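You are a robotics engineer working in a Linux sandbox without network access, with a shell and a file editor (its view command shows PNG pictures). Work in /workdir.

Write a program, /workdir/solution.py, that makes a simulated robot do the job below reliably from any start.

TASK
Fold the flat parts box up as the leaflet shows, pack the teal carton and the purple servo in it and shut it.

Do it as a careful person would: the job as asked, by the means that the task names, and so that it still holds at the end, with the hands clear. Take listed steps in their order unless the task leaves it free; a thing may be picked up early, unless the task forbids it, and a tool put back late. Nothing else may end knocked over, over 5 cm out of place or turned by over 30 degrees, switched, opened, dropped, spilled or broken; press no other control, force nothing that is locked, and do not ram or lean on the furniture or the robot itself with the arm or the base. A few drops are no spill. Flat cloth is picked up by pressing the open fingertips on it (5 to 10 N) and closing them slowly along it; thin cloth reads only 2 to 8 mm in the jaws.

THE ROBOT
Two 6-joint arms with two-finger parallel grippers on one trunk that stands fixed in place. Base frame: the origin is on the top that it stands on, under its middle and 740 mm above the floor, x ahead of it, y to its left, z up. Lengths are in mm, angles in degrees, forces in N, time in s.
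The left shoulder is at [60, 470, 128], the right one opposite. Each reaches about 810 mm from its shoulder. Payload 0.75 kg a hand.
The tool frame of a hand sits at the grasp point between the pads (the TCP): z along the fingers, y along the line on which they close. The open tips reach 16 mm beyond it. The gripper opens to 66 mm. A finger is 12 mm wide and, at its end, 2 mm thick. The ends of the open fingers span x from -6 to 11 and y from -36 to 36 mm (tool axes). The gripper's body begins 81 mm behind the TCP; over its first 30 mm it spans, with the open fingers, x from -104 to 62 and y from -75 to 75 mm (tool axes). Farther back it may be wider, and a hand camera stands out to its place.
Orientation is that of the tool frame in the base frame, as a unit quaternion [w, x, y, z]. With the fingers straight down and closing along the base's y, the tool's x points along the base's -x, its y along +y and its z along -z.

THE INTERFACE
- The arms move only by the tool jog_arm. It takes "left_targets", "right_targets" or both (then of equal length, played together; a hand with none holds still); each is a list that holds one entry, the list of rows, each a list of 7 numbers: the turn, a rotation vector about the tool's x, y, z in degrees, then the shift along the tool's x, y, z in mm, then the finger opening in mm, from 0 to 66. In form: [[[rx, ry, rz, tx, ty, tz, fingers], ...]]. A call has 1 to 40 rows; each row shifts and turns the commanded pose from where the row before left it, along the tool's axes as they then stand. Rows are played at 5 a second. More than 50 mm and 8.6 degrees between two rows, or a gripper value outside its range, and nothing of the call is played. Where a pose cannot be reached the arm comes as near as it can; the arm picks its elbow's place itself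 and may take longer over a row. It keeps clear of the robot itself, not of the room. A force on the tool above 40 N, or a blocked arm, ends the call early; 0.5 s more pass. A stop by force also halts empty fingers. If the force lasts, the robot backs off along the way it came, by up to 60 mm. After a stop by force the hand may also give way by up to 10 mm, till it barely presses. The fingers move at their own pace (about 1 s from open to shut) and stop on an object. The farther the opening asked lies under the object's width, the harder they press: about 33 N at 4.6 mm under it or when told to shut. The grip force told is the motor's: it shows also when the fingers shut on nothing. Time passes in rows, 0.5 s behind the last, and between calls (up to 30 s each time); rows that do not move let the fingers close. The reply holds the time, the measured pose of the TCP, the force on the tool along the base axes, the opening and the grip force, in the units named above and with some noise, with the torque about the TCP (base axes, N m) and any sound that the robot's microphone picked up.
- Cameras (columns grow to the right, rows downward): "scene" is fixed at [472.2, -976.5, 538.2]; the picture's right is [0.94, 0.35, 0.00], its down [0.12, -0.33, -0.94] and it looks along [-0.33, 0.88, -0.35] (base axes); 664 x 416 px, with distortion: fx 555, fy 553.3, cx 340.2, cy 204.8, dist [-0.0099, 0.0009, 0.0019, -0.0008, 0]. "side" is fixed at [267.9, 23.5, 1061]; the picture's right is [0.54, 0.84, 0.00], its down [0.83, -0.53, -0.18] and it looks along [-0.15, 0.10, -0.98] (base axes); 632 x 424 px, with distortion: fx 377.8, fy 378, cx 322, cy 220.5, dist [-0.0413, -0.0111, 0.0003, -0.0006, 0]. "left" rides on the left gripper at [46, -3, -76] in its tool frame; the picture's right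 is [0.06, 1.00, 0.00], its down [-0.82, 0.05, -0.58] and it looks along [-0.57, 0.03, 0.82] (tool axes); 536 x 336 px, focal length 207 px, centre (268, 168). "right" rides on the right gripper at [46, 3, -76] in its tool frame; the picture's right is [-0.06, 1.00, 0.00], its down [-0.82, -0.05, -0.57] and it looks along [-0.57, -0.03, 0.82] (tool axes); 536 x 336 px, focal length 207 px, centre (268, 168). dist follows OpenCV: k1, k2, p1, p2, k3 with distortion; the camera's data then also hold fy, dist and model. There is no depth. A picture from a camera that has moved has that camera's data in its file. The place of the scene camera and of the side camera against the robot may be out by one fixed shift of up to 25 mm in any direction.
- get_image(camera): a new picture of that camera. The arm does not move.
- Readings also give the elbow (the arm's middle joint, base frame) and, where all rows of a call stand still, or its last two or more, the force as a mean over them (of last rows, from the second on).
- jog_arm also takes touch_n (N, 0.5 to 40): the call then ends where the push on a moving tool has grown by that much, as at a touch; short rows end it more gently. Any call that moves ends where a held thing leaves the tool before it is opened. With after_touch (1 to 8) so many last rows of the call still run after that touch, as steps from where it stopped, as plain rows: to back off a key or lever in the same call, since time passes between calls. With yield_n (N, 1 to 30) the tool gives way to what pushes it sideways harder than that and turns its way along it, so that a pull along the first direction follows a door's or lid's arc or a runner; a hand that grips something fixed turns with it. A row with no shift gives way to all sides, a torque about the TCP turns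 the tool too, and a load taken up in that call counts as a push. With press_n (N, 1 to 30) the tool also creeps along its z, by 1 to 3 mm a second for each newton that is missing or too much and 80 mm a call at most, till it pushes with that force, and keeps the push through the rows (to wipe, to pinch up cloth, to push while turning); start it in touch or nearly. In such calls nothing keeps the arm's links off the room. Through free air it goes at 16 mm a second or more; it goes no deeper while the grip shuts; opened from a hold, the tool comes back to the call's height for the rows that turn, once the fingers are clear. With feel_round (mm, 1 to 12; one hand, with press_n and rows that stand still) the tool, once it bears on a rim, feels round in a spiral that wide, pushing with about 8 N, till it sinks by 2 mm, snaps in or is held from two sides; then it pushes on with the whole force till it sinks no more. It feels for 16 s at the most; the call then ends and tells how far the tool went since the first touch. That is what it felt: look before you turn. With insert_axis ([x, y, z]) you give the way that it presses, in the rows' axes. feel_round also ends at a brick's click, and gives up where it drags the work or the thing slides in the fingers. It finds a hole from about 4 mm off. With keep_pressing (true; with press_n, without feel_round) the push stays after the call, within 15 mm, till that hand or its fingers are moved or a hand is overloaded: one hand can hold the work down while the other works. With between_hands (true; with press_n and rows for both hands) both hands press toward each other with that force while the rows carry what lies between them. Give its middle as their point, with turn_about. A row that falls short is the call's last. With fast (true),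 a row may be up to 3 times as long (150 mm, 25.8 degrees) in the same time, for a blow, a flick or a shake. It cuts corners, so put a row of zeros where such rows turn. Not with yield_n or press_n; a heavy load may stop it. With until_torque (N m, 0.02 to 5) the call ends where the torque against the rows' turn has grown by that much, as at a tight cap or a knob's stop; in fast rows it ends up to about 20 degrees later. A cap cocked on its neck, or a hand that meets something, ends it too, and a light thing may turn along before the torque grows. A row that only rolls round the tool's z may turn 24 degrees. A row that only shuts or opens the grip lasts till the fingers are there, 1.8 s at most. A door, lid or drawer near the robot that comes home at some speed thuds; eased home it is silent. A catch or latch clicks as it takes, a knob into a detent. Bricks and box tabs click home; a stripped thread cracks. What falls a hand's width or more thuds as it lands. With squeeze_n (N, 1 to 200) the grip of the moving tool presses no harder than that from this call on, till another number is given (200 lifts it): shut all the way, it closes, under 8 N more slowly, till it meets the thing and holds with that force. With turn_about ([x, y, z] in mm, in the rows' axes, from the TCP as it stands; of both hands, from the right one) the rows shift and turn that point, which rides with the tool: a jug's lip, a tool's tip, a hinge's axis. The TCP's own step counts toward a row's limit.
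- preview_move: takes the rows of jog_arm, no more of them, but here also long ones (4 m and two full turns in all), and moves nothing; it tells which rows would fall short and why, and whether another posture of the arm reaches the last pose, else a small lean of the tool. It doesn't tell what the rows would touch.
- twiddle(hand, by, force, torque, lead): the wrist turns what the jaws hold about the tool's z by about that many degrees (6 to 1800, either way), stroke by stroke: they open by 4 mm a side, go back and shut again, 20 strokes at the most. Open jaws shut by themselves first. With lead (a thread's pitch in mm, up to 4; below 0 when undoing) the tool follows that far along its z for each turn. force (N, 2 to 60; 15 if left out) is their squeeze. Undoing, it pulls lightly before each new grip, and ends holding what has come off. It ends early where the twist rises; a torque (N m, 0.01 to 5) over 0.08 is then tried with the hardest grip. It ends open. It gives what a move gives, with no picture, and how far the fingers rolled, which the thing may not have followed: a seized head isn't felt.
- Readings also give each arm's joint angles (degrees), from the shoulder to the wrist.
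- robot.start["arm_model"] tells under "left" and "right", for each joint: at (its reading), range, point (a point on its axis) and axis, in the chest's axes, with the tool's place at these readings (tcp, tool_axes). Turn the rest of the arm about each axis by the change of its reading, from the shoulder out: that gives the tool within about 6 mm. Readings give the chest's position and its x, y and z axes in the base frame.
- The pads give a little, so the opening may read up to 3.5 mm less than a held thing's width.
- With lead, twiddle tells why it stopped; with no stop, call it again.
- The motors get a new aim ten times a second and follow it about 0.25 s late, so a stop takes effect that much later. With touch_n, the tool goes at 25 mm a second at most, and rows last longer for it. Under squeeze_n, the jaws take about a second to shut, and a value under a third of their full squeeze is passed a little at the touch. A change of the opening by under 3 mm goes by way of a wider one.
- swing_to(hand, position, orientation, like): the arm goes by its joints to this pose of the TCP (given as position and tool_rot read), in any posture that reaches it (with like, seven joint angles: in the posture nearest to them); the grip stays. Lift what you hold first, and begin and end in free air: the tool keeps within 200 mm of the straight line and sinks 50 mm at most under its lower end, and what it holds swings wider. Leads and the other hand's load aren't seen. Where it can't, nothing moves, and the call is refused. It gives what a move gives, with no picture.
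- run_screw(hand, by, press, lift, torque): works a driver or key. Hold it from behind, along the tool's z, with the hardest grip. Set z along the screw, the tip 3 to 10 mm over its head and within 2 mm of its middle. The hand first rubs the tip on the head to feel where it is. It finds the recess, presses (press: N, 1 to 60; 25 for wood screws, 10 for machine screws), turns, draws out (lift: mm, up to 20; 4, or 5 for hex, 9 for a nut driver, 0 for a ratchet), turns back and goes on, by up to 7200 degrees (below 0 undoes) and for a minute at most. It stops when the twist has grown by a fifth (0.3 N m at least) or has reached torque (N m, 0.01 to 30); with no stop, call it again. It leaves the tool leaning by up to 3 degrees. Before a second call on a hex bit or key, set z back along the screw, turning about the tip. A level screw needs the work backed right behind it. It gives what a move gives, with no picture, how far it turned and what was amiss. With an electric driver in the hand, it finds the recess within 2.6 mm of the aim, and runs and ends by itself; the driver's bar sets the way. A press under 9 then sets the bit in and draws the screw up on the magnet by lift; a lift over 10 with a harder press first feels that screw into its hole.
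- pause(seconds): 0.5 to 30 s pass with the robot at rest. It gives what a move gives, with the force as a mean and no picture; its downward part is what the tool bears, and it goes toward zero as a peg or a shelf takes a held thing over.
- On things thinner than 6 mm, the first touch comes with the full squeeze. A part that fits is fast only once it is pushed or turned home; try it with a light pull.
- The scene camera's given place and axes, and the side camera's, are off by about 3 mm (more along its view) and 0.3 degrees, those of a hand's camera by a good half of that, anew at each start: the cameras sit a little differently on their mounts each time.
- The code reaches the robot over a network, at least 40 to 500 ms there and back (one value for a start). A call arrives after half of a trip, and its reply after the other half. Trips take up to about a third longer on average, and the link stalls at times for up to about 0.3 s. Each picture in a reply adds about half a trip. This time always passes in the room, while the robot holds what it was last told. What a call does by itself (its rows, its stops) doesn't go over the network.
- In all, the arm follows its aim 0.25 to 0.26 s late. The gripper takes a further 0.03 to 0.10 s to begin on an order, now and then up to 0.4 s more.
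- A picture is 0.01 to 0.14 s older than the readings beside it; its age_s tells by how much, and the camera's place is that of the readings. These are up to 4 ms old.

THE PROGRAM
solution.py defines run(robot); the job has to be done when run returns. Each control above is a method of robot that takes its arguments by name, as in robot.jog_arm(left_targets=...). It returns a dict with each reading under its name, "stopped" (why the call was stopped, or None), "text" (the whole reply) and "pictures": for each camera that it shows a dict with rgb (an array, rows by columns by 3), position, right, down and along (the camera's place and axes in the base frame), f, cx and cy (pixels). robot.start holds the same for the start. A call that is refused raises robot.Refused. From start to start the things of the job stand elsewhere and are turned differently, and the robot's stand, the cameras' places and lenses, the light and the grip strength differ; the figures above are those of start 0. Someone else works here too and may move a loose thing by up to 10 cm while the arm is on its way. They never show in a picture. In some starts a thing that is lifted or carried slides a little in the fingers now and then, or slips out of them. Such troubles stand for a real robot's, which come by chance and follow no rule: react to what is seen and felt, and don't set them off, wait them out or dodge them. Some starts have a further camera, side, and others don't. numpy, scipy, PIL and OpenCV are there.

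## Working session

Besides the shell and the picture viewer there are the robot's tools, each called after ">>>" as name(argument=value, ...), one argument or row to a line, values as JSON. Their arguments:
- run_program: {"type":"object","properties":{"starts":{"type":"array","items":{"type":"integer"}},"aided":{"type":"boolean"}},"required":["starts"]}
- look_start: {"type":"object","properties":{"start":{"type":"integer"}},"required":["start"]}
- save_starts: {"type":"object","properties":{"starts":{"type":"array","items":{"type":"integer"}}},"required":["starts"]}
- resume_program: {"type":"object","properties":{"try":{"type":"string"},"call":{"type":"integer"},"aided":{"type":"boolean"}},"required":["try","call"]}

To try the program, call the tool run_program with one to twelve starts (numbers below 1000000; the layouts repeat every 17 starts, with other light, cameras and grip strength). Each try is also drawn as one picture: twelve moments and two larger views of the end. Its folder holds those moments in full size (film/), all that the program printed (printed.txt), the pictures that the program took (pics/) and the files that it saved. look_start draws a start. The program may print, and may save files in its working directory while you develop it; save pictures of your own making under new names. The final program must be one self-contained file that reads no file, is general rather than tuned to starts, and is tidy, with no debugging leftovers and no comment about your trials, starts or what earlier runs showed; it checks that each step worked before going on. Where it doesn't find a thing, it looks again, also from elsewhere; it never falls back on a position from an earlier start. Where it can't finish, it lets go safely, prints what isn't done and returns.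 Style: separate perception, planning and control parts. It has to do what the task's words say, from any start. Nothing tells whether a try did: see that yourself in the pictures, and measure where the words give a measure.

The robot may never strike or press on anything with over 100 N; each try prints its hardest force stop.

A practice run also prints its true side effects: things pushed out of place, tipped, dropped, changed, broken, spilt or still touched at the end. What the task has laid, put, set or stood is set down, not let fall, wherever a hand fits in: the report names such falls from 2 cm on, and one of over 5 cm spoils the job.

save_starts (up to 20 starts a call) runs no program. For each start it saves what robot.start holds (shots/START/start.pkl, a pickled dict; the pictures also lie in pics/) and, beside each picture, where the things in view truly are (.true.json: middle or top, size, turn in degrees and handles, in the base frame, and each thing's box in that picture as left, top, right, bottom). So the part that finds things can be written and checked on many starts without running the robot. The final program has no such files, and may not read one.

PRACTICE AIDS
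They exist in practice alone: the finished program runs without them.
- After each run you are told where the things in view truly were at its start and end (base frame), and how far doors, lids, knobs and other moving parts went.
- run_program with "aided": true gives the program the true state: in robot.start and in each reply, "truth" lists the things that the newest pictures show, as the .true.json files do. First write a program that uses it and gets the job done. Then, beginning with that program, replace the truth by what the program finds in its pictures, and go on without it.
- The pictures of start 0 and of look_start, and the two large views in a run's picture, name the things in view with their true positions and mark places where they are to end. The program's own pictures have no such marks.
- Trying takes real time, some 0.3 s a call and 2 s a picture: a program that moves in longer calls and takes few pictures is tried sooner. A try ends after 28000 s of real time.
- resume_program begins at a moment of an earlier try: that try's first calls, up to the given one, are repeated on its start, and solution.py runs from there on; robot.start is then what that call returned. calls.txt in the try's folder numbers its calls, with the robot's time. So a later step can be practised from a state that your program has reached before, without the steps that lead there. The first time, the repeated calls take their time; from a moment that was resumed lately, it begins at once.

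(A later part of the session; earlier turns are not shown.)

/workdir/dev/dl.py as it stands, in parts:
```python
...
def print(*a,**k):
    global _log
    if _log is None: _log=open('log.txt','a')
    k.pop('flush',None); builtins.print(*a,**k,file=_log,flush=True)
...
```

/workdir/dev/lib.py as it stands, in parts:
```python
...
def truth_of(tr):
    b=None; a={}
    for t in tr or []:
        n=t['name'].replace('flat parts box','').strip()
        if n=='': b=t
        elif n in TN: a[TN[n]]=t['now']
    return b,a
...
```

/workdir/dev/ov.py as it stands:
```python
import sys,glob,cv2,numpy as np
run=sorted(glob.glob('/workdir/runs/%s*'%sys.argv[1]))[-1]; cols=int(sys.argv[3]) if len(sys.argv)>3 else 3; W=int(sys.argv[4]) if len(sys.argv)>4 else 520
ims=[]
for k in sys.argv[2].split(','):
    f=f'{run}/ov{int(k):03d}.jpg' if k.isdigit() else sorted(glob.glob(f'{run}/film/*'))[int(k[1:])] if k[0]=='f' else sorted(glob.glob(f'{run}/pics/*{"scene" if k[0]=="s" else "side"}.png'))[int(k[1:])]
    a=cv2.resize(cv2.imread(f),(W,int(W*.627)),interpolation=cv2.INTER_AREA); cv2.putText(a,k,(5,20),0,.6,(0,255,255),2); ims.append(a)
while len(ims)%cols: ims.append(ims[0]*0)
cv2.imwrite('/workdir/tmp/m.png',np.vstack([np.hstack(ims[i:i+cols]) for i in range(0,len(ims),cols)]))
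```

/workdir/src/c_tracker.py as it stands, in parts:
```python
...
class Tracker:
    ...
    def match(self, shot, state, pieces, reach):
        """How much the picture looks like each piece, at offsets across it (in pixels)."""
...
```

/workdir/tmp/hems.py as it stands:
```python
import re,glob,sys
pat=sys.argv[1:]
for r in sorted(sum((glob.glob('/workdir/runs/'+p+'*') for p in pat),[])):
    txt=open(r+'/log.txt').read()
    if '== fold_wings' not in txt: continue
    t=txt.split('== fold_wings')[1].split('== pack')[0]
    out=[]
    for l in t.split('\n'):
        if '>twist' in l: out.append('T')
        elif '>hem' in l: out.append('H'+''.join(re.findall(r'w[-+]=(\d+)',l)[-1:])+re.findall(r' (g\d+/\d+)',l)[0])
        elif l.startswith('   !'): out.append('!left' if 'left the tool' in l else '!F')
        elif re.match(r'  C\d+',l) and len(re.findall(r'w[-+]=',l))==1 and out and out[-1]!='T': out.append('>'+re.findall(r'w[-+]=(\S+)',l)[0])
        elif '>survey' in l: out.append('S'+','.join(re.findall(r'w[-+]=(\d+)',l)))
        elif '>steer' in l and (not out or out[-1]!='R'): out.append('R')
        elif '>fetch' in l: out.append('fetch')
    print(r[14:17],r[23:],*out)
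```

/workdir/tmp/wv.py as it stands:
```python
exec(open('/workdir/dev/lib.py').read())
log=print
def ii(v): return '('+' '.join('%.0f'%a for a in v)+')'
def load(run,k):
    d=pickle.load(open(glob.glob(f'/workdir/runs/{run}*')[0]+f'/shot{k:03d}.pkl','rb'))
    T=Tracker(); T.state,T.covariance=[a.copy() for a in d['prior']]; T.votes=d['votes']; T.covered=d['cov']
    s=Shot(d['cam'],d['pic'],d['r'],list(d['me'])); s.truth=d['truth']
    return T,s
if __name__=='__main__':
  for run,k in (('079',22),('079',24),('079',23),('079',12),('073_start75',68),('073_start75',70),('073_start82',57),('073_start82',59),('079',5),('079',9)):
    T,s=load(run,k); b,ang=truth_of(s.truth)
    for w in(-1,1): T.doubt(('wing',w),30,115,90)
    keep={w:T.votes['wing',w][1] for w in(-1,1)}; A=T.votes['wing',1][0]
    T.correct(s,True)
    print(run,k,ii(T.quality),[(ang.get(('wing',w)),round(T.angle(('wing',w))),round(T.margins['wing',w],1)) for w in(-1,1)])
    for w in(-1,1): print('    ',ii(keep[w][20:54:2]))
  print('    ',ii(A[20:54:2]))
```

>>> run_program(
  starts=[137,138,139,140,141,142,143,144],
  aided=true,
)

```text
start 137: the program ran to its end; ended at 980 s after 613 calls; force stops 2, the hardest at 48 N; side effects: none; picture: runs/094_start137/film.png
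truly, at the start (base frame, mm): flat parts box middle [151.0, -194.0, 2.0], turned 153.0 degrees; teal carton middle [103.0, 222.0, 8.0], turned -6.0 degrees; flat parts box inside top [150.0, -195.0, 3.0], turned 153.0 degrees; purple servo middle [8.0, 257.0, 10.0], turned 93.0 degrees; red t-shirt middle [337.0, 297.0, 40.0]; flat parts box inner wall middle [231.0, -38.0, 2.0], turned to -0.0 degrees (shut 90.0, open 0.0); box leaflet middle [451.0, -183.0, 133.0], turned -107.0 degrees; flat parts box wall top middle [216.0, -66.0, 2.0], turned to -0.0 degrees (shut 90.0, open 0.0); white basket middle [325.0, 315.0, 30.0], turned -90.0 degrees; flat parts box left side middle [258.0, -249.0, 2.0], turned to 0.0 degrees (shut 90.0, open 0.0); flat parts box left front ear middle [307.0, -153.0, 2.0], turned to -0.0 degrees (shut 90.0, open 0.0); flat parts box front wall middle [201.0, -95.0, 2.0], turned to -0.0 degrees (shut 90.0, open 0.0); flat parts box left back ear middle [209.0, -344.0, 2.0], turned to 0.0 degrees (shut 90.0, open 0.0); flat parts box right front ear middle [93.0, -43.0, 2.0], turned to -0.0 degrees (shut 90.0, open 0.0); flat parts box back wall middle [100.0, -292.0, 2.0], turned to -0.0 degrees (shut 90.0, open 0.0); flat parts box right side middle [43.0, -138.0, 2.0], turned to -0.0 degrees (shut 90.0, open 0.0)
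truly, at the end (base frame, mm): flat parts box middle [168.0, 5.0, 2.0], turned -180.0 degrees; teal carton middle [137.0, 11.0, 11.0], turned 0.0 degrees; flat parts box inside top [168.0, 3.0, 3.0], turned -180.0 degrees; purple servo middle [215.0, 7.0, 13.0], turned 180.0 degrees; flat parts box wall top middle [168.0, 84.0, 60.0], turned to 82.3 degrees (shut 90.0, open 0.0); flat parts box front wall middle [168.0, 87.0, 31.0], turned to 89.6 degrees (shut 90.0, open 0.0); flat parts box inner wall middle [168.0, 80.0, 32.0], turned to 97.0 degrees (shut 90.0, open 0.0); flat parts box right front ear middle [106.0, 84.0, 31.0], turned to 89.6 degrees (shut 90.0, open 0.0); flat parts box left front ear middle [230.0, 84.0, 30.0], turned to 89.6 degrees (shut 90.0, open 0.0); flat parts box lid middle [168.0, -2.0, 57.0], turned to 93.8 degrees (shut 90.0, open 0.0); flat parts box back wall middle [168.0, -77.0, 31.0], turned to 88.0 degrees (shut 90.0, open 0.0); flat parts box right back ear middle [106.0, -73.0, 31.0], turned to 89.8 degrees (shut 90.0, open 0.0); flat parts box left back ear middle [230.0, -73.0, 30.0], turned to 89.8 degrees (shut 90.0, open 0.0); flat parts box right lid wing middle [85.0, 1.0, 35.0], turned to 98.3 degrees (shut 90.0, open 0.0); flat parts box left lid wing middle [253.0, 1.0, 35.0], turned to 96.7 degrees (shut 90.0, open 0.0); flat parts box left side middle [259.0, 5.0, 31.0], turned to 91.2 degrees (shut 90.0, open 0.0)
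truly, parts that move: flat parts box inner wall turns from 90 (shut) to 0 (open) degrees: -0 at the start, -0 to 107.2 on the way, 97 at the end; flat parts box wall top turns from 90 (shut) to 0 (open) degrees: -0 at the start, -0 to 97.1 on the way, 82.3 at the end; flat parts box left side turns from 90 (shut) to 0 (open) degrees: 0 at the start, 0 to 161.6 on the way, 91.2 at the end; flat parts box left front ear turns from 90 (shut) to 0 (open) degrees: -0 at the start, -78.8 to 158.2 on the way, 89.6 at the end; flat parts box front wall turns from 90 (shut) to 0 (open) degrees: -0 at the start, -0.1 to 90.5 on the way, 89.6 at the end; flat parts box left back ear turns from 90 (shut) to 0 (open) degrees: 0 at the start, -78.9 to 165.8 on the way, 89.8 at the end; flat parts box right front ear turns from 90 (shut) to 0 (open) degrees: -0 at the start, -66.8 to 150.5 on the way, 89.6 at the end; flat parts box back wall turns from 90 (shut) to 0 (open) degrees: -0 at the start, -3.1 to 90.6 on the way, 88 at the end

start 138: the program ran to its end; ended at 877 s after 524 calls; force stops 1, the hardest at 51 N; side effects: none; picture: runs/094_start138/film.png
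truly, at the start (base frame, mm): flat parts box middle [117.0, -204.0, 2.0], turned 173.0 degrees; teal carton middle [10.0, 172.0, 8.0], turned -75.0 degrees; flat parts box inside top [117.0, -206.0, 3.0], turned 173.0 degrees; purple servo middle [141.0, 80.0, 10.0], turned -123.0 degrees; flat parts box left front ear middle [249.0, -111.0, 2.0], turned to -0.0 degrees (shut 90.0, open 0.0); flat parts box inner wall middle [137.0, -30.0, 2.0], turned to -0.0 degrees (shut 90.0, open 0.0); flat parts box wall top middle [133.0, -62.0, 2.0], turned to -0.0 degrees (shut 90.0, open 0.0); flat parts box front wall middle [130.0, -94.0, 2.0], turned to -0.0 degrees (shut 90.0, open 0.0); flat parts box left lid wing middle [200.0, -435.0, 2.0], turned to 0.0 degrees (shut 90.0, open 0.0); box leaflet middle [462.0, -192.0, 133.0], turned -83.0 degrees; flat parts box left back ear middle [224.0, -325.0, 2.0], turned to 0.0 degrees (shut 90.0, open 0.0); flat parts box left side middle [237.0, -218.0, 2.0], turned to 0.0 degrees (shut 90.0, open 0.0); red t-shirt middle [337.0, 247.0, 40.0]; folded blue t-shirt middle [320.0, -678.0, 31.0], turned -89.0 degrees; folded blue t-shirt middle [328.0, -673.0, 10.0], turned -91.0 degrees; white basket middle [325.0, 265.0, 30.0], turned -90.0 degrees
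truly, at the end (base frame, mm): flat parts box middle [163.0, 23.0, 2.0], turned 178.0 degrees; teal carton middle [135.0, 34.0, 11.0], turned -3.0 degrees; flat parts box inside top [163.0, 21.0, 3.0], turned 178.0 degrees; purple servo middle [204.0, 31.0, 13.0], turned 2.0 degrees; flat parts box wall top middle [166.0, 101.0, 60.0], turned to 81.9 degrees (shut 90.0, open 0.0); flat parts box front wall middle [166.0, 105.0, 31.0], turned to 89.6 degrees (shut 90.0, open 0.0); flat parts box inner wall middle [166.0, 98.0, 32.0], turned to 97.3 degrees (shut 90.0, open 0.0); flat parts box lid flap middle [166.0, 93.0, 31.0], turned to 86.4 degrees (shut 90.0, open 0.0); flat parts box left front ear middle [228.0, 99.0, 30.0], turned to 89.6 degrees (shut 90.0, open 0.0); flat parts box lid middle [163.0, 16.0, 58.0], turned to 93.5 degrees (shut 90.0, open 0.0); flat parts box right front ear middle [104.0, 104.0, 31.0], turned to 89.6 degrees (shut 90.0, open 0.0); flat parts box left lid wing middle [247.0, 16.0, 35.0], turned to 97.8 degrees (shut 90.0, open 0.0); flat parts box left side middle [254.0, 20.0, 31.0], turned to 91.2 degrees (shut 90.0, open 0.0); flat parts box right lid wing middle [80.0, 22.0, 35.0], turned to 100.2 degrees (shut 90.0, open 0.0); flat parts box right side middle [72.0, 26.0, 31.0], turned to 89.7 degrees (shut 90.0, open 0.0); red t-shirt middle [337.0, 247.0, 40.0]
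truly, parts that move: flat parts box left front ear turns from 90 (shut) to 0 (open) degrees: -0 at the start, -78.4 to 151.2 on the way, 89.6 at the end; flat parts box inner wall turns from 90 (shut) to 0 (open) degrees: -0 at the start, -0 to 110.2 on the way, 97.3 at the end; flat parts box wall top turns from 90 (shut) to 0 (open) degrees: -0 at the start, -0 to 97.1 on the way, 81.9 at the end; flat parts box front wall turns from 90 (shut) to 0 (open) degrees: -0 at the start, -0.1 to 90.5 on the way, 89.6 at the end; flat parts box left lid wing turns from 90 (shut) to 0 (open) degrees: 0 at the start, -1.1 to 172 on the way, 97.8 at the end; flat parts box left back ear turns from 90 (shut) to 0 (open) degrees: 0 at the start, -78.4 to 158 on the way, 89.5 at the end; flat parts box left side turns from 90 (shut) to 0 (open) degrees: 0 at the start, 0 to 161.1 on the way, 91.2 at the end; flat parts box lid turns from 90 (shut) to 0 (open) degrees: 0 at the start, -1 to 94.6 on the way, 93.5 at the end

start 139: the program ran to its end; ended at 948 s after 593 calls; force stops 1, the hardest at 40 N; side effects: none; picture: runs/094_start139/film.png
truly, at the start (base frame, mm): flat parts box middle [133.0, -195.0, 2.0], turned 160.0 degrees; teal carton middle [143.0, 92.0, 8.0], turned -37.0 degrees; flat parts box inside top [132.0, -196.0, 3.0], turned 160.0 degrees; purple servo middle [19.0, 197.0, 10.0], turned 6.0 degrees; box leaflet middle [416.0, -168.0, 133.0], turned -95.0 degrees; flat parts box left side middle [246.0, -236.0, 2.0], turned to 0.0 degrees (shut 90.0, open 0.0); flat parts box left back ear middle [209.0, -337.0, 2.0], turned to 0.0 degrees (shut 90.0, open 0.0); flat parts box left front ear middle [283.0,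 -135.0, 2.0], turned to -0.0 degrees (shut 90.0, open 0.0); flat parts box left lid wing middle [160.0, -438.0, 2.0], turned to 0.0 degrees (shut 90.0, open 0.0); flat parts box back wall middle [95.0, -299.0, 2.0], turned to -0.0 degrees (shut 90.0, open 0.0); red t-shirt middle [337.0, 197.0, 40.0]; white basket middle [325.0, 215.0, 30.0], turned -90.0 degrees; flat parts box front wall middle [171.0, -90.0, 2.0], turned to -0.0 degrees (shut 90.0, open 0.0); flat parts box lid middle [59.0, -398.0, 2.0], turned to 0.0 degrees (shut 90.0, open 0.0); flat parts box wall top middle [182.0, -60.0, 2.0], turned to -0.0 degrees (shut 90.0, open 0.0); flat parts box inner wall middle [193.0, -30.0, 2.0], turned to -0.0 degrees (shut 90.0, open 0.0)
truly, at the end (base frame, mm): flat parts box middle [179.0, 14.0, 2.0], turned 174.0 degrees; teal carton middle [151.0, 25.0, 11.0], turned -7.0 degrees; flat parts box inside top [178.0, 12.0, 3.0], turned 174.0 degrees; purple servo middle [222.0, 17.0, 13.0], turned 178.0 degrees; flat parts box wall top middle [187.0, 92.0, 60.0], turned to 81.2 degrees (shut 90.0, open 0.0); flat parts box front wall middle [188.0, 95.0, 31.0], turned to 89.6 degrees (shut 90.0, open 0.0); flat parts box inner wall middle [187.0, 88.0, 32.0], turned to 98.0 degrees (shut 90.0, open 0.0); flat parts box right front ear middle [126.0, 99.0, 30.0], turned to 89.6 degrees (shut 90.0, open 0.0); flat parts box left front ear middle [248.0, 85.0, 30.0], turned to 89.6 degrees (shut 90.0, open 0.0); flat parts box lid middle [178.0, 7.0, 57.0], turned to 93.7 degrees (shut 90.0, open 0.0); red t-shirt middle [341.0, 210.0, 39.0]; flat parts box back wall middle [169.0, -68.0, 31.0], turned to 88.0 degrees (shut 90.0, open 0.0); flat parts box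 right lid wing middle [96.0, 19.0, 35.0], turned to 101.0 degrees (shut 90.0, open 0.0); flat parts box left back ear middle [231.0, -71.0, 30.0], turned to 89.5 degrees (shut 90.0, open 0.0); flat parts box right side middle [88.0, 24.0, 31.0], turned to 91.3 degrees (shut 90.0, open 0.0); flat parts box left lid wing middle [261.0, 1.0, 35.0], turned to 98.2 degrees (shut 90.0, open 0.0)
truly, parts that move: flat parts box left side turns from 90 (shut) to 0 (open) degrees: 0 at the start, 0 to 161.4 on the way, 91.2 at the end; flat parts box left back ear turns from 90 (shut) to 0 (open) degrees: 0 at the start, -78.8 to 161.2 on the way, 89.5 at the end; flat parts box left front ear turns from 90 (shut) to 0 (open) degrees: -0 at the start, -78.8 to 160.3 on the way, 89.6 at the end; flat parts box left lid wing turns from 90 (shut) to 0 (open) degrees: 0 at the start, 0 to 172 on the way, 98.2 at the end; flat parts box back wall turns from 90 (shut) to 0 (open) degrees: -0 at the start, -3.2 to 90.4 on the way, 88 at the end; flat parts box front wall turns from 90 (shut) to 0 (open) degrees: -0 at the start, -0.1 to 90.5 on the way, 89.6 at the end; flat parts box lid turns from 90 (shut) to 0 (open) degrees: 0 at the start, -0.8 to 93.7 on the way, 93.7 at the end; flat parts box wall top turns from 90 (shut) to 0 (open) degrees: -0 at the start, -0 to 97.5 on the way, 81.2 at the end

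start 140: the program ran to its end; ended at 733 s after 473 calls; force stops 1, the hardest at 44 N; side effects: none; picture: runs/094_start140/film.png
truly, at the start (base frame, mm): flat parts box middle [182.0, -202.0, 2.0], turned -176.0 degrees; teal carton middle [59.0, 181.0, 8.0], turned -84.0 degrees; flat parts box inside top [182.0, -204.0, 3.0], turned -176.0 degrees; purple servo middle [137.0, 244.0, 10.0], turned -82.0 degrees; flat parts box left front ear middle [294.0, -85.0, 2.0], turned to -0.0 degrees (shut 90.0, open 0.0); red t-shirt middle [337.0, 247.0, 40.0]; flat parts box inner wall middle [169.0, -27.0, 2.0], turned to -0.0 degrees (shut 90.0, open 0.0); box leaflet middle [470.0, -198.0, 133.0], turned -81.0 degrees; flat parts box wall top middle [172.0, -59.0, 2.0], turned to -0.0 degrees (shut 90.0, open 0.0); flat parts box front wall middle [174.0, -91.0, 2.0], turned to -0.0 degrees (shut 90.0, open 0.0); white basket middle [325.0, 265.0, 30.0], turned -90.0 degrees; flat parts box left side middle [303.0, -193.0, 2.0], turned to 0.0 degrees (shut 90.0, open 0.0); flat parts box left back ear middle [311.0, -300.0, 2.0], turned to 0.0 degrees (shut 90.0, open 0.0); flat parts box back wall middle [191.0, -312.0, 2.0], turned to -0.0 degrees (shut 90.0, open 0.0); flat parts box left lid wing middle [308.0, -413.0, 2.0], turned to 0.0 degrees (shut 90.0, open 0.0); flat parts box right side middle [62.0, -211.0, 2.0], turned to -0.0 degrees (shut 90.0, open 0.0)
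truly, at the end (base frame, mm): flat parts box middle [171.0, -8.0, 2.0], turned -180.0 degrees; teal carton middle [137.0, 4.0, 11.0], turned 0.0 degrees; flat parts box inside top [171.0, -10.0, 3.0], turned -180.0 degrees; purple servo middle [214.0, 3.0, 13.0], turned 0.0 degrees; flat parts box wall top middle [171.0, 71.0, 60.0], turned to 82.5 degrees (shut 90.0, open 0.0); flat parts box lid flap middle [171.0, 62.0, 43.0], turned to 89.9 degrees (shut 90.0, open 0.0); flat parts box front wall middle [171.0, 74.0, 31.0], turned to 89.6 degrees (shut 90.0, open 0.0); flat parts box inner wall middle [171.0, 67.0, 32.0], turned to 96.7 degrees (shut 90.0, open 0.0); flat parts box right front ear middle [108.0, 71.0, 31.0], turned to 89.6 degrees (shut 90.0, open 0.0); flat parts box left front ear middle [232.0, 71.0, 30.0], turned to 89.6 degrees (shut 90.0, open 0.0); flat parts box lid middle [171.0, -15.0, 63.0], turned to 89.5 degrees (shut 90.0, open 0.0); flat parts box back wall middle [171.0, -91.0, 31.0], turned to 87.7 degrees (shut 90.0, open 0.0); flat parts box right back ear middle [108.0, -86.0, 31.0], turned to 89.5 degrees (shut 90.0, open 0.0); flat parts box left back ear middle [232.0, -86.0, 30.0], turned to 89.5 degrees (shut 90.0, open 0.0); flat parts box right lid wing middle [88.0, -11.0, 41.0], turned to 100.2 degrees (shut 90.0, open 0.0); flat parts box left lid wing middle [255.0, -11.0, 41.0], turned to 96.1 degrees (shut 90.0, open 0.0)
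truly, parts that move: flat parts box left front ear turns from 90 (shut) to 0 (open) degrees: -0 at the start, -78.7 to 153.3 on the way, 89.6 at the end; flat parts box inner wall turns from 90 (shut) to 0 (open) degrees: -0 at the start, -0 to 107.6 on the way, 96.7 at the end; flat parts box wall top turns from 90 (shut) to 0 (open) degrees: -0 at the start, -0 to 97.1 on the way, 82.5 at the end; flat parts box front wall turns from 90 (shut) to 0 (open) degrees: -0 at the start, -0 to 90.5 on the way, 89.6 at the end; flat parts box left side turns from 90 (shut) to 0 (open) degrees: 0 at the start, 0 to 161.2 on the way, 91 at the end; flat parts box left back ear turns from 90 (shut) to 0 (open) degrees: 0 at the start, -78.7 to 156.9 on the way, 89.5 at the end; flat parts box back wall turns from 90 (shut) to 0 (open) degrees: -0 at the start, -2.9 to 90.4 on the way, 87.7 at the end; flat parts box left lid wing turns from 90 (shut) to 0 (open) degrees: 0 at the start, 0 to 168.6 on the way, 96.1 at the end

start 141: the program ran to its end; ended at 885 s after 575 calls; force stops 1, the hardest at 48 N; side effects: none; picture: runs/094_start141/film.png
truly, at the start (base frame, mm): flat parts box middle [15.0, 208.0, 2.0], turned 12.0 degrees; teal carton middle [134.0, -162.0, 8.0], turned 127.0 degrees; flat parts box inside top [15.0, 209.0, 3.0], turned 12.0 degrees; purple servo middle [20.0, -163.0, 10.0], turned 43.0 degrees; flat parts box right front ear middle [155.0, 128.0, 2.0], turned to -0.0 degrees (shut 90.0, open 0.0); flat parts box inner wall middle [52.0, 36.0, 2.0], turned to -0.0 degrees (shut 90.0, open 0.0); flat parts box right back ear middle [110.0, 338.0, 2.0], turned to 0.0 degrees (shut 90.0, open 0.0); flat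 parts box wall top middle [45.0, 68.0, 2.0], turned to -0.0 degrees (shut 90.0, open 0.0); flat parts box right side middle [133.0, 233.0, 2.0], turned to -0.0 degrees (shut 90.0, open 0.0); flat parts box front wall middle [38.0, 99.0, 2.0], turned to -0.0 degrees (shut 90.0, open 0.0); flat parts box back wall middle [-8.0, 316.0, 2.0], turned to -0.0 degrees (shut 90.0, open 0.0); flat parts box lid middle [-30.0, 419.0, 2.0], turned to 0.0 degrees (shut 90.0, open 0.0); flat parts box left front ear middle [-80.0, 77.0, 2.0], turned to -0.0 degrees (shut 90.0, open 0.0); flat parts box lid flap middle [-52.0, 518.0, 2.0], turned to 0.0 degrees (shut 90.0, open 0.0)
truly, at the end (base frame, mm): flat parts box middle [167.0, -15.0, 2.0], turned 1.0 degrees; teal carton middle [139.0, -28.0, 11.0], turned 1.0 degrees; purple servo middle [211.0, -34.0, 13.0], turned 8.0 degrees; flat parts box wall top middle [169.0, -94.0, 60.0], turned to 81.3 degrees (shut 90.0, open 0.0); flat parts box lid flap middle [169.0, -85.0, 43.0], turned to 90.1 degrees (shut 90.0, open 0.0); flat parts box front wall middle [169.0, -97.0, 31.0], turned to 89.6 degrees (shut 90.0, open 0.0); flat parts box inner wall middle [169.0, -90.0, 32.0], turned to 97.9 degrees (shut 90.0, open 0.0); flat parts box right front ear middle [230.0, -92.0, 30.0], turned to 89.6 degrees (shut 90.0, open 0.0); flat parts box left front ear middle [106.0, -95.0, 31.0], turned to 90.0 degrees (shut 90.0, open 0.0); flat parts box lid middle [167.0, -8.0, 64.0], turned to 89.2 degrees (shut 90.0, open 0.0); flat parts box back wall middle [165.0, 67.0, 31.0], turned to 87.6 degrees (shut 90.0, open 0.0); flat parts box left lid wing middle [92.0, -14.0, 45.0], turned to 122.0 degrees (shut 90.0, open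 0.0); flat parts box right back ear middle [226.0, 65.0, 30.0], turned to 89.5 degrees (shut 90.0, open 0.0); flat parts box right side middle [258.0, -13.0, 31.0], turned to 91.3 degrees (shut 90.0, open 0.0); flat parts box left side middle [75.0, -18.0, 31.0], turned to 88.5 degrees (shut 90.0, open 0.0); flat parts box left back ear middle [77.0, 31.0, 31.0], turned to 172.0 degrees (shut 90.0, open 0.0)
truly, parts that move: flat parts box right front ear turns from 90 (shut) to 0 (open) degrees: -0 at the start, -68.4 to 154.2 on the way, 89.6 at the end; flat parts box inner wall turns from 90 (shut) to 0 (open) degrees: -0 at the start, -0 to 109 on the way, 97.9 at the end; flat parts box right back ear turns from 90 (shut) to 0 (open) degrees: 0 at the start, -68.4 to 155.3 on the way, 89.5 at the end; flat parts box wall top turns from 90 (shut) to 0 (open) degrees: -0 at the start, -0 to 97.1 on the way, 81.3 at the end; flat parts box right side turns from 90 (shut) to 0 (open) degrees: -0 at the start, -0 to 157.9 on the way, 91.3 at the end; flat parts box front wall turns from 90 (shut) to 0 (open) degrees: -0 at the start, -0 to 90.5 on the way, 89.6 at the end; flat parts box back wall turns from 90 (shut) to 0 (open) degrees: -0 at the start, -3.8 to 91.4 on the way, 87.6 at the end; flat parts box lid turns from 90 (shut) to 0 (open) degrees: 0 at the start, -0.7 to 103.1 on the way, 89.2 at the end

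start 142: the program ran to its end; ended at 1017 s after 703 calls; force stops 4, the hardest at 47 N; side effects: none; picture: runs/094_start142/film.png
truly, at the start (base frame, mm): flat parts box middle [23.0, 208.0, 2.0], turned -26.0 degrees; teal carton middle [152.0, -66.0, 8.0], turned 69.0 degrees; flat parts box inside top [23.0, 210.0, 3.0], turned -26.0 degrees; purple servo middle [41.0, -166.0, 10.0], turned -139.0 degrees; flat parts box right lid wing middle [216.0, 359.0, 2.0], turned to 0.0 degrees (shut 90.0, open 0.0); flat parts box lid flap middle [159.0, 494.0, 2.0], turned to 0.0 degrees (shut 90.0, open 0.0); flat parts box lid middle [116.0, 403.0, 2.0], turned to 0.0 degrees (shut 90.0, open 0.0); flat parts box right back ear middle [178.0, 253.0, 2.0], turned to 0.0 degrees (shut 90.0, open 0.0); flat parts box back wall middle [70.0, 308.0, 2.0], turned to -0.0 degrees (shut 90.0, open 0.0); flat parts box right side middle [131.0, 156.0, 2.0], turned to -0.0 degrees (shut 90.0, open 0.0)
truly, at the end (base frame, mm): flat parts box middle [174.0, -19.0, 2.0], turned 4.0 degrees; teal carton middle [141.0, -33.0, 11.0], turned 4.0 degrees; flat parts box inside top [174.0, -17.0, 3.0], turned 4.0 degrees; purple servo middle [217.0, -38.0, 13.0], turned -173.0 degrees; flat parts box wall top middle [180.0, -97.0, 60.0], turned to 81.2 degrees (shut 90.0, open 0.0); flat parts box lid flap middle [179.0, -89.0, 38.0], turned to 88.6 degrees (shut 90.0, open 0.0); flat parts box front wall middle [180.0, -101.0, 31.0], turned to 89.6 degrees (shut 90.0, open 0.0); flat parts box inner wall middle [180.0, -94.0, 32.0], turned to 98.0 degrees (shut 90.0, open 0.0); flat parts box right front ear middle [241.0, -93.0, 30.0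], turned to 89.6 degrees (shut 90.0, open 0.0); flat parts box left front ear middle [117.0, -102.0, 31.0], turned to 89.6 degrees (shut 90.0, open 0.0); flat parts box lid middle [174.0, -12.0, 61.0], turned to 91.1 degrees (shut 90.0, open 0.0); flat parts box back wall middle [168.0, 63.0, 31.0], turned to 87.8 degrees (shut 90.0, open 0.0); flat parts box right lid wing middle [256.0, -10.0, 39.0], turned to 102.4 degrees (shut 90.0, open 0.0); flat parts box right back ear middle [230.0, 64.0, 30.0], turned to 89.5 degrees (shut 90.0, open 0.0); flat parts box left back ear middle [106.0, 55.0, 31.0], turned to 89.5 degrees (shut 90.0, open 0.0); flat parts box right side middle [265.0, -12.0, 31.0], turned to 91.1 degrees (shut 90.0, open 0.0)
truly, parts that move: flat parts box right lid wing turns from 90 (shut) to 0 (open) degrees: 0 at the start, 0 to 172 on the way, 102.4 at the end; flat parts box lid flap turns from 90 (shut) to 0 (open) degrees: 0 at the start, -27.6 to 113.5 on the way, 88.6 at the end; flat parts box lid turns from 90 (shut) to 0 (open) degrees: 0 at the start, -0.9 to 97.3 on the way, 91.1 at the end; flat parts box right back ear turns from 90 (shut) to 0 (open) degrees: 0 at the start, -75.7 to 157.6 on the way, 89.5 at the end; flat parts box back wall turns from 90 (shut) to 0 (open) degrees: -0 at the start, -3.3 to 90.6 on the way, 87.8 at the end; flat parts box right side turns from 90 (shut) to 0 (open) degrees: -0 at the start, -0 to 160.3 on the way, 91.1 at the end; flat parts box right front ear turns from 90 (shut) to 0 (open) degrees: -0 at the start, -75.8 to 150.8 on the way, 89.6 at the end; flat parts box left back ear turns from 90 (shut) to 0 (open) degrees: 0 at the start, -65.5 to 172 on the way, 89.5 at the end

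start 143: the program ran to its end; ended at 1006 s after 606 calls; force stops 3, the hardest at 47 N; side effects: none; picture: runs/094_start143/film.png
truly, at the start (base frame, mm): flat parts box middle [85.0, -233.0, 2.0], turned 165.0 degrees; teal carton middle [14.0, 109.0, 8.0], turned -81.0 degrees; flat parts box inside top [85.0, -234.0, 3.0], turned 165.0 degrees; purple servo middle [157.0, 244.0, 10.0], turned -11.0 degrees; box leaflet middle [411.0, -149.0, 133.0], turned -88.0 degrees; flat parts box inner wall middle [129.0, -63.0, 2.0], turned to -0.0 degrees (shut 90.0, open 0.0); flat parts box left front ear middle [229.0, -159.0, 2.0], turned to -0.0 degrees (shut 90.0, open 0.0); flat parts box left side middle [202.0, -263.0, 2.0], turned to -0.0 degrees (shut 90.0, open 0.0); flat parts box wall top middle [121.0, -94.0, 2.0], turned to -0.0 degrees (shut 90.0, open 0.0); red t-shirt middle [337.0, 247.0, 40.0]; flat parts box front wall middle [113.0, -125.0, 2.0], turned to -0.0 degrees (shut 90.0, open 0.0); flat parts box left back ear middle [175.0, -367.0, 2.0], turned to 0.0 degrees (shut 90.0, open 0.0); white basket middle [325.0, 265.0, 30.0], turned -90.0 degrees; flat parts box right front ear middle [-4.0, -98.0, 2.0], turned to -0.0 degrees (shut 90.0, open 0.0); flat parts box left lid wing middle [136.0, -473.0, 2.0], turned to 0.0 degrees (shut 90.0, open 0.0); flat parts box back wall middle [57.0, -340.0, 2.0], turned to -0.0 degrees (shut 90.0, open 0.0)
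truly, at the end (base frame, mm): flat parts box middle [176.0, 1.0, 2.0], turned 176.0 degrees; teal carton middle [147.0, 16.0, 11.0], turned -3.0 degrees; flat parts box inside top [176.0, -1.0, 3.0], turned 176.0 degrees; purple servo middle [218.0, 15.0, 13.0], turned 4.0 degrees; flat parts box wall top middle [181.0, 79.0, 60.0], turned to 78.1 degrees (shut 90.0, open 0.0); flat parts box front wall middle [181.0, 83.0, 31.0], turned to 89.6 degrees (shut 90.0, open 0.0); flat parts box inner wall middle [181.0, 76.0, 32.0], turned to 101.0 degrees (shut 90.0, open 0.0); flat parts box lid flap middle [181.0, 71.0, 31.0], turned to 86.4 degrees (shut 90.0, open 0.0); flat parts box right front ear middle [119.0, 83.0, 31.0], turned to 89.6 degrees (shut 90.0, open 0.0); flat parts box left front ear middle [243.0, 75.0, 30.0], turned to 89.6 degrees (shut 90.0, open 0.0); flat parts box lid middle [176.0, -6.0, 58.0], turned to 93.4 degrees (shut 90.0, open 0.0); flat parts box back wall middle [171.0, -81.0, 31.0], turned to 87.9 degrees (shut 90.0, open 0.0); flat parts box left back ear middle [233.0, -81.0, 30.0], turned to 89.5 degrees (shut 90.0, open 0.0); flat parts box right back ear middle [109.0, -73.0, 31.0], turned to 89.6 degrees (shut 90.0, open 0.0); flat parts box right lid wing middle [92.0, 2.0, 35.0], turned to 98.1 degrees (shut 90.0, open 0.0); flat parts box left lid wing middle [260.0, -8.0, 35.0], turned to 97.9 degrees (shut 90.0, open 0.0)
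truly, parts that move: flat parts box inner wall turns from 90 (shut) to 0 (open) degrees: -0 at the start, -0 to 111.1 on the way, 101 at the end; flat parts box left front ear turns from 90 (shut) to 0 (open) degrees: -0 at the start, -77.1 to 146.1 on the way, 89.6 at the end; flat parts box left side turns from 90 (shut) to 0 (open) degrees: -0 at the start, -0 to 160.7 on the way, 90.9 at the end; flat parts box wall top turns from 90 (shut) to 0 (open) degrees: -0 at the start, -0 to 83.3 on the way, 78.1 at the end; flat parts box front wall turns from 90 (shut) to 0 (open) degrees: -0 at the start, -0 to 90.7 on the way, 89.6 at the end; flat parts box left back ear turns from 90 (shut) to 0 (open) degrees: 0 at the start, -77.1 to 163.4 on the way, 89.5 at the end; flat parts box right front ear turns from 90 (shut) to 0 (open) degrees: -0 at the start, -30.4 to 159.9 on the way, 89.6 at the end; flat parts box left lid wing turns from 90 (shut) to 0 (open) degrees: 0 at the start, 0 to 172 on the way, 97.9 at the end

start 144: the program ran to its end; ended at 1000 s after 633 calls; force stops 7, the hardest at 47 N; side effects: tee basket white was pushed out of place; picture: runs/094_start144/film.png
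truly, at the start (base frame, mm): flat parts box middle [158.0, -139.0, 2.0], turned 165.0 degrees; teal carton middle [0.0, 168.0, 8.0], turned 103.0 degrees; flat parts box inside top [158.0, -140.0, 3.0], turned 165.0 degrees; purple servo middle [161.0, 150.0, 10.0], turned -47.0 degrees; box leaflet middle [460.0, -190.0, 133.0], turned -84.0 degrees; flat parts box left front ear middle [302.0, -65.0, 2.0], turned to -0.0 degrees (shut 90.0, open 0.0); flat parts box left side middle [275.0, -169.0, 2.0], turned to 0.0 degrees (shut 90.0, open 0.0); red t-shirt middle [337.0, 247.0, 40.0]; flat parts box front wall middle [186.0, -32.0, 2.0], turned to -0.0 degrees (shut 90.0, open 0.0); white basket middle [325.0, 265.0, 30.0], turned -90.0 degrees; flat parts box wall top middle [194.0, 0.0, 2.0], turned to -0.0 degrees (shut 90.0, open 0.0); flat parts box inner wall middle [202.0, 31.0, 2.0], turned to -0.0 degrees (shut 90.0, open 0.0); flat parts box left back ear middle [248.0, -273.0, 2.0], turned to 0.0 degrees (shut 90.0, open 0.0); flat parts box back wall middle [130.0, -246.0, 2.0], turned to -0.0 degrees (shut 90.0, open 0.0); flat parts box right front ear middle [69.0, -4.0, 2.0], turned to -0.0 degrees (shut 90.0, open 0.0); flat parts box right side middle [42.0, -108.0, 2.0], turned to -0.0 degrees (shut 90.0, open 0.0)
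truly, at the end (base frame, mm): flat parts box middle [146.0, 121.0, 2.0], turned 165.0 degrees; teal carton middle [118.0, 140.0, 11.0], turned 167.0 degrees; flat parts box inside top [145.0, 119.0, 3.0], turned 165.0 degrees; purple servo middle [197.0, 126.0, 13.0], turned -14.0 degrees; flat parts box lid flap middle [163.0, 186.0, 83.0], turned to 91.9 degrees (shut 90.0, open 0.0); flat parts box wall top middle [166.0, 197.0, 59.0], turned to 94.9 degrees (shut 90.0, open 0.0); flat parts box front wall middle [166.0, 200.0, 31.0], turned to 89.5 degrees (shut 90.0, open 0.0); flat parts box inner wall middle [165.0, 193.0, 30.0], turned to 84.3 degrees (shut 90.0, open 0.0); flat parts box lid middle [143.0, 109.0, 83.0], turned to 75.8 degrees (shut 90.0, open 0.0); flat parts box right front ear middle [105.0, 213.0, 31.0], turned to 89.6 degrees (shut 90.0, open 0.0); flat parts box left front ear middle [225.0, 182.0, 30.0], turned to 89.6 degrees (shut 90.0, open 0.0); flat parts box right lid wing middle [60.0, 141.0, 63.0], turned to 88.2 degrees (shut 90.0, open 0.0); flat parts box left lid wing middle [226.0, 98.0, 63.0], turned to 99.4 degrees (shut 90.0, open 0.0); flat parts box right side middle [57.0, 144.0, 31.0], turned to 89.8 degrees (shut 90.0, open 0.0); flat parts box left side middle [234.0, 98.0, 31.0], turned to 91.2 degrees (shut 90.0, open 0.0); flat parts box back wall middle [125.0, 40.0, 31.0], turned to 86.3 degrees (shut 90.0, open 0.0)
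truly, parts that move: flat parts box left front ear turns from 90 (shut) to 0 (open) degrees: -0 at the start, -64.9 to 150.8 on the way, 89.6 at the end; flat parts box left side turns from 90 (shut) to 0 (open) degrees: 0 at the start, 0 to 158.4 on the way, 91.2 at the end; flat parts box front wall turns from 90 (shut) to 0 (open) degrees: -0 at the start, -0 to 91 on the way, 89.5 at the end; flat parts box wall top turns from 90 (shut) to 0 (open) degrees: -0 at the start, -0 to 97.3 on the way, 94.9 at the end; flat parts box inner wall turns from 90 (shut) to 0 (open) degrees: -0 at the start, -0 to 109.8 on the way, 84.3 at the end; flat parts box left back ear turns from 90 (shut) to 0 (open) degrees: 0 at the start, -65.2 to 161.4 on the way, 89.5 at the end; flat parts box back wall turns from 90 (shut) to 0 (open) degrees: -0 at the start, -2.6 to 90.4 on the way, 86.3 at the end; flat parts box right front ear turns from 90 (shut) to 0 (open) degrees: -0 at the start, -64.7 to 149.5 on the way, 89.6 at the end
```

```bash
cd /workdir && dev/O 094; python3 tmp/hems.py 094
```

```text
094_start137 t0 t7 t12 t352 t389 t461 t505 t522 t569 t617 t668 t787 t849 t899 t928 t958 t978
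094_start138 t0 t7 t42 t232 t272 t346 t392 t409 t474 t521 t569 t687 t745 t797 t823 t854 t875
094_start139 t0 t7 t38 t336 t371 t440 t484 t501 t554 t602 t649 t761 t822 t874 t898 t927 t946
094_start140 t0 t7 t15 t156 t191 t254 t296 t313 t359 t406 t451 t558 t615 t664 t687 t713 t732
094_start141 t0 t7 t18 t210 t247 t309 t351 t366 t409 t455 t500 t714 t769 t816 t839 t866 t884
094_start142 t0 t7 t40 t422 t458 t522 t564 t579 t622 t668 t713 t846 t902 t948 t971 t998 t1016
094_start143 t0 t7 t39 t357 t398 t472 t519 t537 t600 t647 t698 t814 t871 t926 t953 t983 t1004
094_start144 t0 t7 t20 t328 t365 t439 t484 t500 t548 t596 t644 t757 t818 t869 t894 t923 t999
094 137 T !left !left H163g10/4 >97/99 T H172g9/6 >99/93 S97,99
094 138 T H172g12/2 >99/98 T !left !left H171g11/3 >101/96 S99,101
094 139 T H172g10/1 >98/102 T !left !left H171g10/3 >101/100 S98,101
094 140 T H169g10/3 >96/98 T !left H171g10/2 >101/98 S96,101
094 141 T !left H167g10/3 >99/102 T H171g10/2 >98/70 H172g9/10 >101/90 S99,101 R S99,100 fetch S99,100
094 142 T H165g10/3 >94/98 T !left H169g9/2 >100/68 !left H172g8/4 >103/102 S94,103
094 143 T H168g11/4 >98/96 T H166g13/3 >99/98 S98,99
094 144 T !left H170g10/2 >100/99 T H171g9/2 >99/104 S100,99
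```

```bash
cd /workdir && W=160 dev/C 094_start144 lower_lid | grep -v "^#\|>lid_st" | sed 's/lean([-0-9]* /L/; s/back=/b/;s/lid=/l/;s/flap=/f/' | head -50
```

```text
== lower_lid call 537 t869
 >right_2216 t880 b63 l58 w-=100 w+=99 (-1 94 66) F(4 15 5) g43/0 L51) T(169 7 2 -177 0)
 >right_2221 t885 b85 l66 f59 w-=100 w+=88 (-3 58 64) F(4 10 1) g43/0 L51) T(171 8 2 -177 0)
 front finger (15 -89 43)
 >right_2234 t892 b84 l64 f59 w-=100 w+=88 (1 51 70) F(2 8 0) g64/0 L39) T(169 17 2 -178 0)
 choose [('(60 141)', '(86 60 70)'), ('(60 141)', '(88 58 70)'), ('(60 141)', '(89 57 70)')]
 C75l (169 16 182) T(169 18 -178) b84/86 l63/60 f59/70
== tuck_flap call 557 t894
 L76l 14/47 (174 18 183) T(169 18 -178) e+-~86 front=90/84 top=81/86 inner=98/104 b84/86 l63/60 f59/69 w+=88/105
 >push_f2269 t906 b86 l72 f59 w-=100 w+=88 (1 -55 103) F(-3 13 1) g50/0 L-10) T(169 19 2 -178 0)
 >push_f2271 t910 b86 l73 f92 w-=100 w+=88 (1 -47 93) F(-2 9 0) g35/1 L-39) T(171 17 2 -180 0)
 >push_f2273 t913 b86 l75 f92 w-=100 w+=88 (1 -48 85) F(-0 3 9) g35/3 L-48) T(172 17 2 180 0)
 >push_f2275 t917 b86 l76 f92 w-=100 w+=88 (-10 -58 98) F(0 -14 35) g48/1 L-5) T(172 17 1 180 0)
 choose [('(57 133)', '(88 75 92)'), ('(46 148)', '(86 77 92)'), ('(30 149)', '(89 93 88)')]
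 C77l (167 25 182) T(162 35 179) b86/88 l76/75 f92/92
== shut_lid call 578 t923
 !583 stopped in row 3 (left hand): the force on the tool passed i
 >press_2305 t934 b86 l76 f92 w-=100 w+=88 (-1 -37 98) F(2 -1 38) g36/1 L-30) T(162 36 1 179 0)
 choose [('(49 107)', '(87 76 92)'), ('(42 97)', '(86 78 90)'), ('(23 115)', '(89 93 88)')]
 C78l (160 45 178) T(157 54 176) b86/87 l76/76 f92/92
 !597 stopped in row 3 (left hand): the force on the tool passed i
 >press_2305 t956 b86 l76 f92 w-=99 w+=88 (-3 -34 98) F(2 3 32) g36/0 L-31) T(157 54 2 176 0)
 choose [('(49 109)', '(87 76 90)'), ('(48 110)', '(88 75 94)'), ('(23 114)', '(89 93 88)')]
 C79l (154 60 177) T(152 73 173) b86/87 l76/76 f92/90
 !610 stopped in row 3 (left hand): the force on the tool passed i
 >press_2305 t974 b86 l76 f92 w-=99 w+=88 (-3 -31 96) F(3 3 34) g36/0 L-32) T(152 73 2 173 0)
 choose [('(49 104)', '(87 76 91)'), ('(42 92)', '(86 78 89)'), ('(22 96)', '(89 94 88)')]
 C80l (149 86 173) T(148 96 169) b86/87 l76/76 f92/91
 !623 stopped in row 2 (left hand): the force on the tool passed i
 >press_2305 t992 b86 l76 f92 w-=99 w+=88 (-7 -30 96) F(1 7 40) g36/0 L-32) T(148 96 2 169 0)
 choose [('(50 106)', '(88 76 91)'), ('(44 94)', '(87 77 90)'), ('(23 117)', '(89 94 88)')]
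 C81l (147 110 169) T(146 121 165) b86/88 l76/76 f92/91
 >shut_l2318 t999 b86 l76 f92 w-=99 w+=88 (-2 -109 166) F(-6 6 2) g66/0 L-39) T(146 121 2 165 0)
== end call 632 t999
 peek scene ('(146 121 2 165)', 0) f92 top=95 front=90 inner=84 l76 w+=88 w-=99 b86
```

```bash
cd /workdir && cat > tmp/tk.py <<'E'
import re,glob,sys
for r in sorted(sum((glob.glob('/workdir/runs/'+p+'*') for p in sys.argv[1:]),[])):
    txt=open(r+'/log.txt').read()
    if '== tuck_flap' not in txt: continue
    out=[];n=0
    for l in txt.split('== tuck_flap')[1].split('\n'):
        g=lambda k:(re.findall(k+r'=(-?\d+)',l) or ['?'])[0]
        if '>push' in l or '>press' in l:
            tip=re.findall(r'\d \(([-\d ]+)\)',l)[0].split(); F=re.findall(r'F\(([-\d ]+)\)',l)[0].split()
            if '>press' in l: out.append(f"P l{g('lid')} z{tip[2]} F{F[2]}"); continue
            n+=1
            if n%4 in(2,3): out.append(f"l{g('lid')}f{g('flap')}")
            if n%4==0: out.append(f"l{g('lid')} z{tip[2]} F{F[2]}")
        elif re.match(r'  C\d',l): out.append('['+re.findall(r'lid=(\S+)',l)[0]+']')
        elif re.match(r'  L\d',l) and n%4==0: out.append('('+l.split()[1]+')')
    print(r[14:17],r[23:],*out[:13])
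E
python3 tmp/tk.py 086 087 091 094 | cut -c1-150
```

```text
086 109 (22/52) l70f105 l74f105 l75 z95 F23 [61/59] (33/66) l74f97 l80f95 l87 z75 F-1 [87/86] P l91 z61 F6 [91/90]
086 112 (20/50) l74f103 l79f101 l85 z76 F-1 [85/84] P l91 z62 F6 [91/89]
086 113 (LOST) (41/102) (18/49) l77f79 l76f81 l88 z74 F6 [66/62] (66/130) [52/49] (47/90) (116/221) (128/239) (49/94)
086 114 (20/59) l72f112 l80f113 l85 z75 F-0 [85/82] P l93 z63 F6 [93/89]
086 117 (LOST) (16/65) (15/59) l75f70 l78f73 l84 z75 F-1 [83/78] P l83 z67 F16 (49/126) (38/112) [60/-5] (LOST) (LOST)
086 118 (17/56) l77f123 l78f126 l88 z74 F-2 [88/87] P l95 z72 F23 [94/92]
086 119 (34/88) l74f114 l79f112 l86 z75 F-0 [86/83] P l95 z71 F24 [92/91]
086 120 (13/47) l69f110 l74f111 l83 z75 F-0 [64/60] (16/47) l71f117 l76f120 l83 z75 F-0 [84/83] P l91 z62 F6 [91/87]
087 121 (8/35) l74f106 l79f101 l89 z76 F4 [60/53] (20/49) l76f78 l81f71 l87 z74 F0 [68/63] (12/32) l75f113 l81f108
087 123 (8/34) l74f126 l73f126 l84 z75 F-1 [84/85] P l89 z61 F6 [90/87]
087 124 (15/37) l72f103 l79f99 l85 z76 F-2 [85/83] P l92 z62 F5 [92/89]
087 125 (13/37) l75f102 l79f102 l88 z73 F-1 [88/89] P l89 z62 F5 [89/90]
087 126 (16/50) l72f102 l78f104 l84 z75 F-1 [84/86] P l91 z64 F6 [92/92]
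087 128 (22/47) l70f118 l74f124 l84 z74 F-2 [84/83] P l95 z67 F14 [92/92]
087 130 (15/41) l64f121 l72f121 l81 z79 F-2 [81/81] P l90 z63 F6 [90/90]
091 127 (14/39) l73f99 l78f94 l86 z75 F-1 [86/84] P l92 z63 F6 [92/89]
091 131 (12/36) l75f107 l80f106 l86 z75 F-0 [86/82] P l93 z61 F6 [94/91]
091 133 (15/38) l73f104 l76f106 l88 z74 F-1 [88/86] P l92 z62 F6 [93/90]
091 134 (19/44) l74f108 l78f113 l85 z75 F-1 [85/84] P l94 z62 F7 [93/90]
091 135 (34/105) l14f? l14f? l16 z74 F-2 [16/46] (20/68) l16f? l16f? l16 z74 F-2 [16/44] (17/72) l16f? l16f?
091 136 (15/36) l72f106 l78f106 l86 z74 F-2 [86/83] P l92 z62 F6 [93/90]
094 137 (11/36) l72f113 l76f115 l86 z74 F-0 [86/84] P l93 z61 F6 [94/88]
094 138 (14/33) l73f106 l82f99 l86 z75 F-0 [86/87] P l95 z73 F26 [94/92]
094 139 (18/46) l70f104 l79f97 l86 z75 F-1 [86/84] P l93 z63 F6 [94/90]
094 140 (12/33) l74f117 l77f125 l85 z75 F-2 [85/85] P l89 z61 F6 [90/89]
094 141 (19/49) l74f99 l80f97 l86 z75 F1 [86/87] P l90 z64 F11 [89/86]
094 142 (16/36) l74f99 l79f99 l86 z74 F-1 [86/85] P l90 z62 F5 [91/89]
094 143 (15/35) l73f107 l78f104 l85 z74 F-1 [85/82] P l93 z63 F6 [93/89]
094 144 (14/47) l73f92 l75f92 l76 z98 F35 [76/75] P l76 z98 F38 [76/76] P l76 z98 F32 [76/76] P l76 z96 F34 [76/76] P l76 z96 F40 [76/76]
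```

```bash
cd /workdir && for n in 141 142; do grep -n "==\|e-+=" runs/094_start$n/log.txt | sed 's/^\([0-9]*\):.*\(== [a-z_]*\).*/\2/; s/^[0-9]*: *\([^ ]*\) .*\(e-+=[^ ]*\).*/\1 \2/' | tr '\n' ' '; echo; echo; done
```

```text
== survey == clear_work_place == fold_sides L16l e-+=-33/-25 L17l e-+=-33/-25 L18l e-+=-33/-31[1] L19l e-+=-33/-31[1] L20l e-+=-33/-31[1] L21l e-+=-33/-31[1] L22l e-+=-33/-31[1] L23l e-+=-33/-31[1] L24l e-+=-33/-31[1] == fold_back_ears L25l e-+=-33/-32[9] >fold_e1588 e-+=157 L26l e-+=87/91[6] == fold_front_ears == fold_front == advance == tuck_inner_wall == tip_tray == raise_back_wall == fold_wings == pack == bend_flap == lower_lid == tuck_flap L80r e-+=164/89 == shut_lid == end peek e-+=172 

== survey == clear_work_place == fold_sides L35l e-+=-36/-25 L36l e-+=-36/-25 L37l e-+=-36/-38[2] L38l e-+=-36/-38[6] == fold_back_ears >fold_e1588 e-+=172 L51l e-+=96/98[6] == fold_front_ears == fold_front == advance == tuck_inner_wall == tip_tray == raise_back_wall == fold_wings == pack == bend_flap == lower_lid == tuck_flap L94r e-+=90/98 == shut_lid == end peek e-+=90 
```

```bash
cd /workdir && W=160 dev/C 094_start141 lower_lid | grep -v "^#\|>lid_st\|choose" | sed 's/lean([-0-9]* /L/; s/back=/b/;s/lid=/l/;s/flap=/f/' | head -9; grep -h "steer" runs/094_start141/log.txt | cut -c1-60; cat > tmp/t1.py <<'E'
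__name__='x'; exec(open('tmp/wv.py').read())
for k in range(60,81):
    T,s=load('094_start141',k); print(k,truth_of(s.truth)[1].get(('ear',-1,1)),end='; ')
E
python3 tmp/t1.py; python3 dev/ov.py 094_start141 78,79 2 560
```

```text
== lower_lid call 518 t816
 >right_2216 t826 b70 l58 w-=102 w+=106 (0 93 67) F(-2 14 7) g43/1 L52) T(163 3 2 0 0)
 !528 stopped in row 19 (left hand): the force on the tool changed
 >right_2221 t831 b91 l62 f62 w-=109 w+=152 (2 60 63) F(0 0 2) g44/1 L51) T(165 1 2 0 0)
 front finger (-11 -90 43)
 >right_2234 t837 b84 l63 f66 w-=108 w+=102 (-3 54 73) F(-2 7 1) g64/1 L39) T(163 -14 2 0 0)
 C79r (164 -16 -1) T(163 -15 0) b84/86 l63/60 f66/71
== tuck_flap call 538 t839
 L80r 19/49 (165 -17 -1) T(163 -15 0) front=90/84 b84/86 l63/60 f66/69 w-=108/100
  >steer_1930 t474 back=29 lid=1 flap=32 (-2 275 114) F(-1 -
  >steer_1934 t482 back=13 lid=97 flap=-2 (4 89 172) F(0 9 -
  >steer_1938 t489 back=89 lid=25 flap=-15 (5 17 215) F(-2 2
  >steer_1930 t658 back=15 lid=48 flap=2 (-1 224 174) F(-0 2
  >steer_1934 t664 back=7 lid=103 flap=-2 (1 87 181) F(-2 11
  >steer_1938 t672 back=77 lid=42 flap=-16 (1 19 221) F(-4 2
60 87.0; 61 None; 62 None; 63 None; 64 86.8; 65 None; 66 None; 67 None; 68 None; 69 None; 70 86.6; 71 86.6; 72 None; 73 None; 74 86.6; 75 None; 76 None; 77 86.6; 78 86.2; 79 164.2; 80 164.1; 
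```

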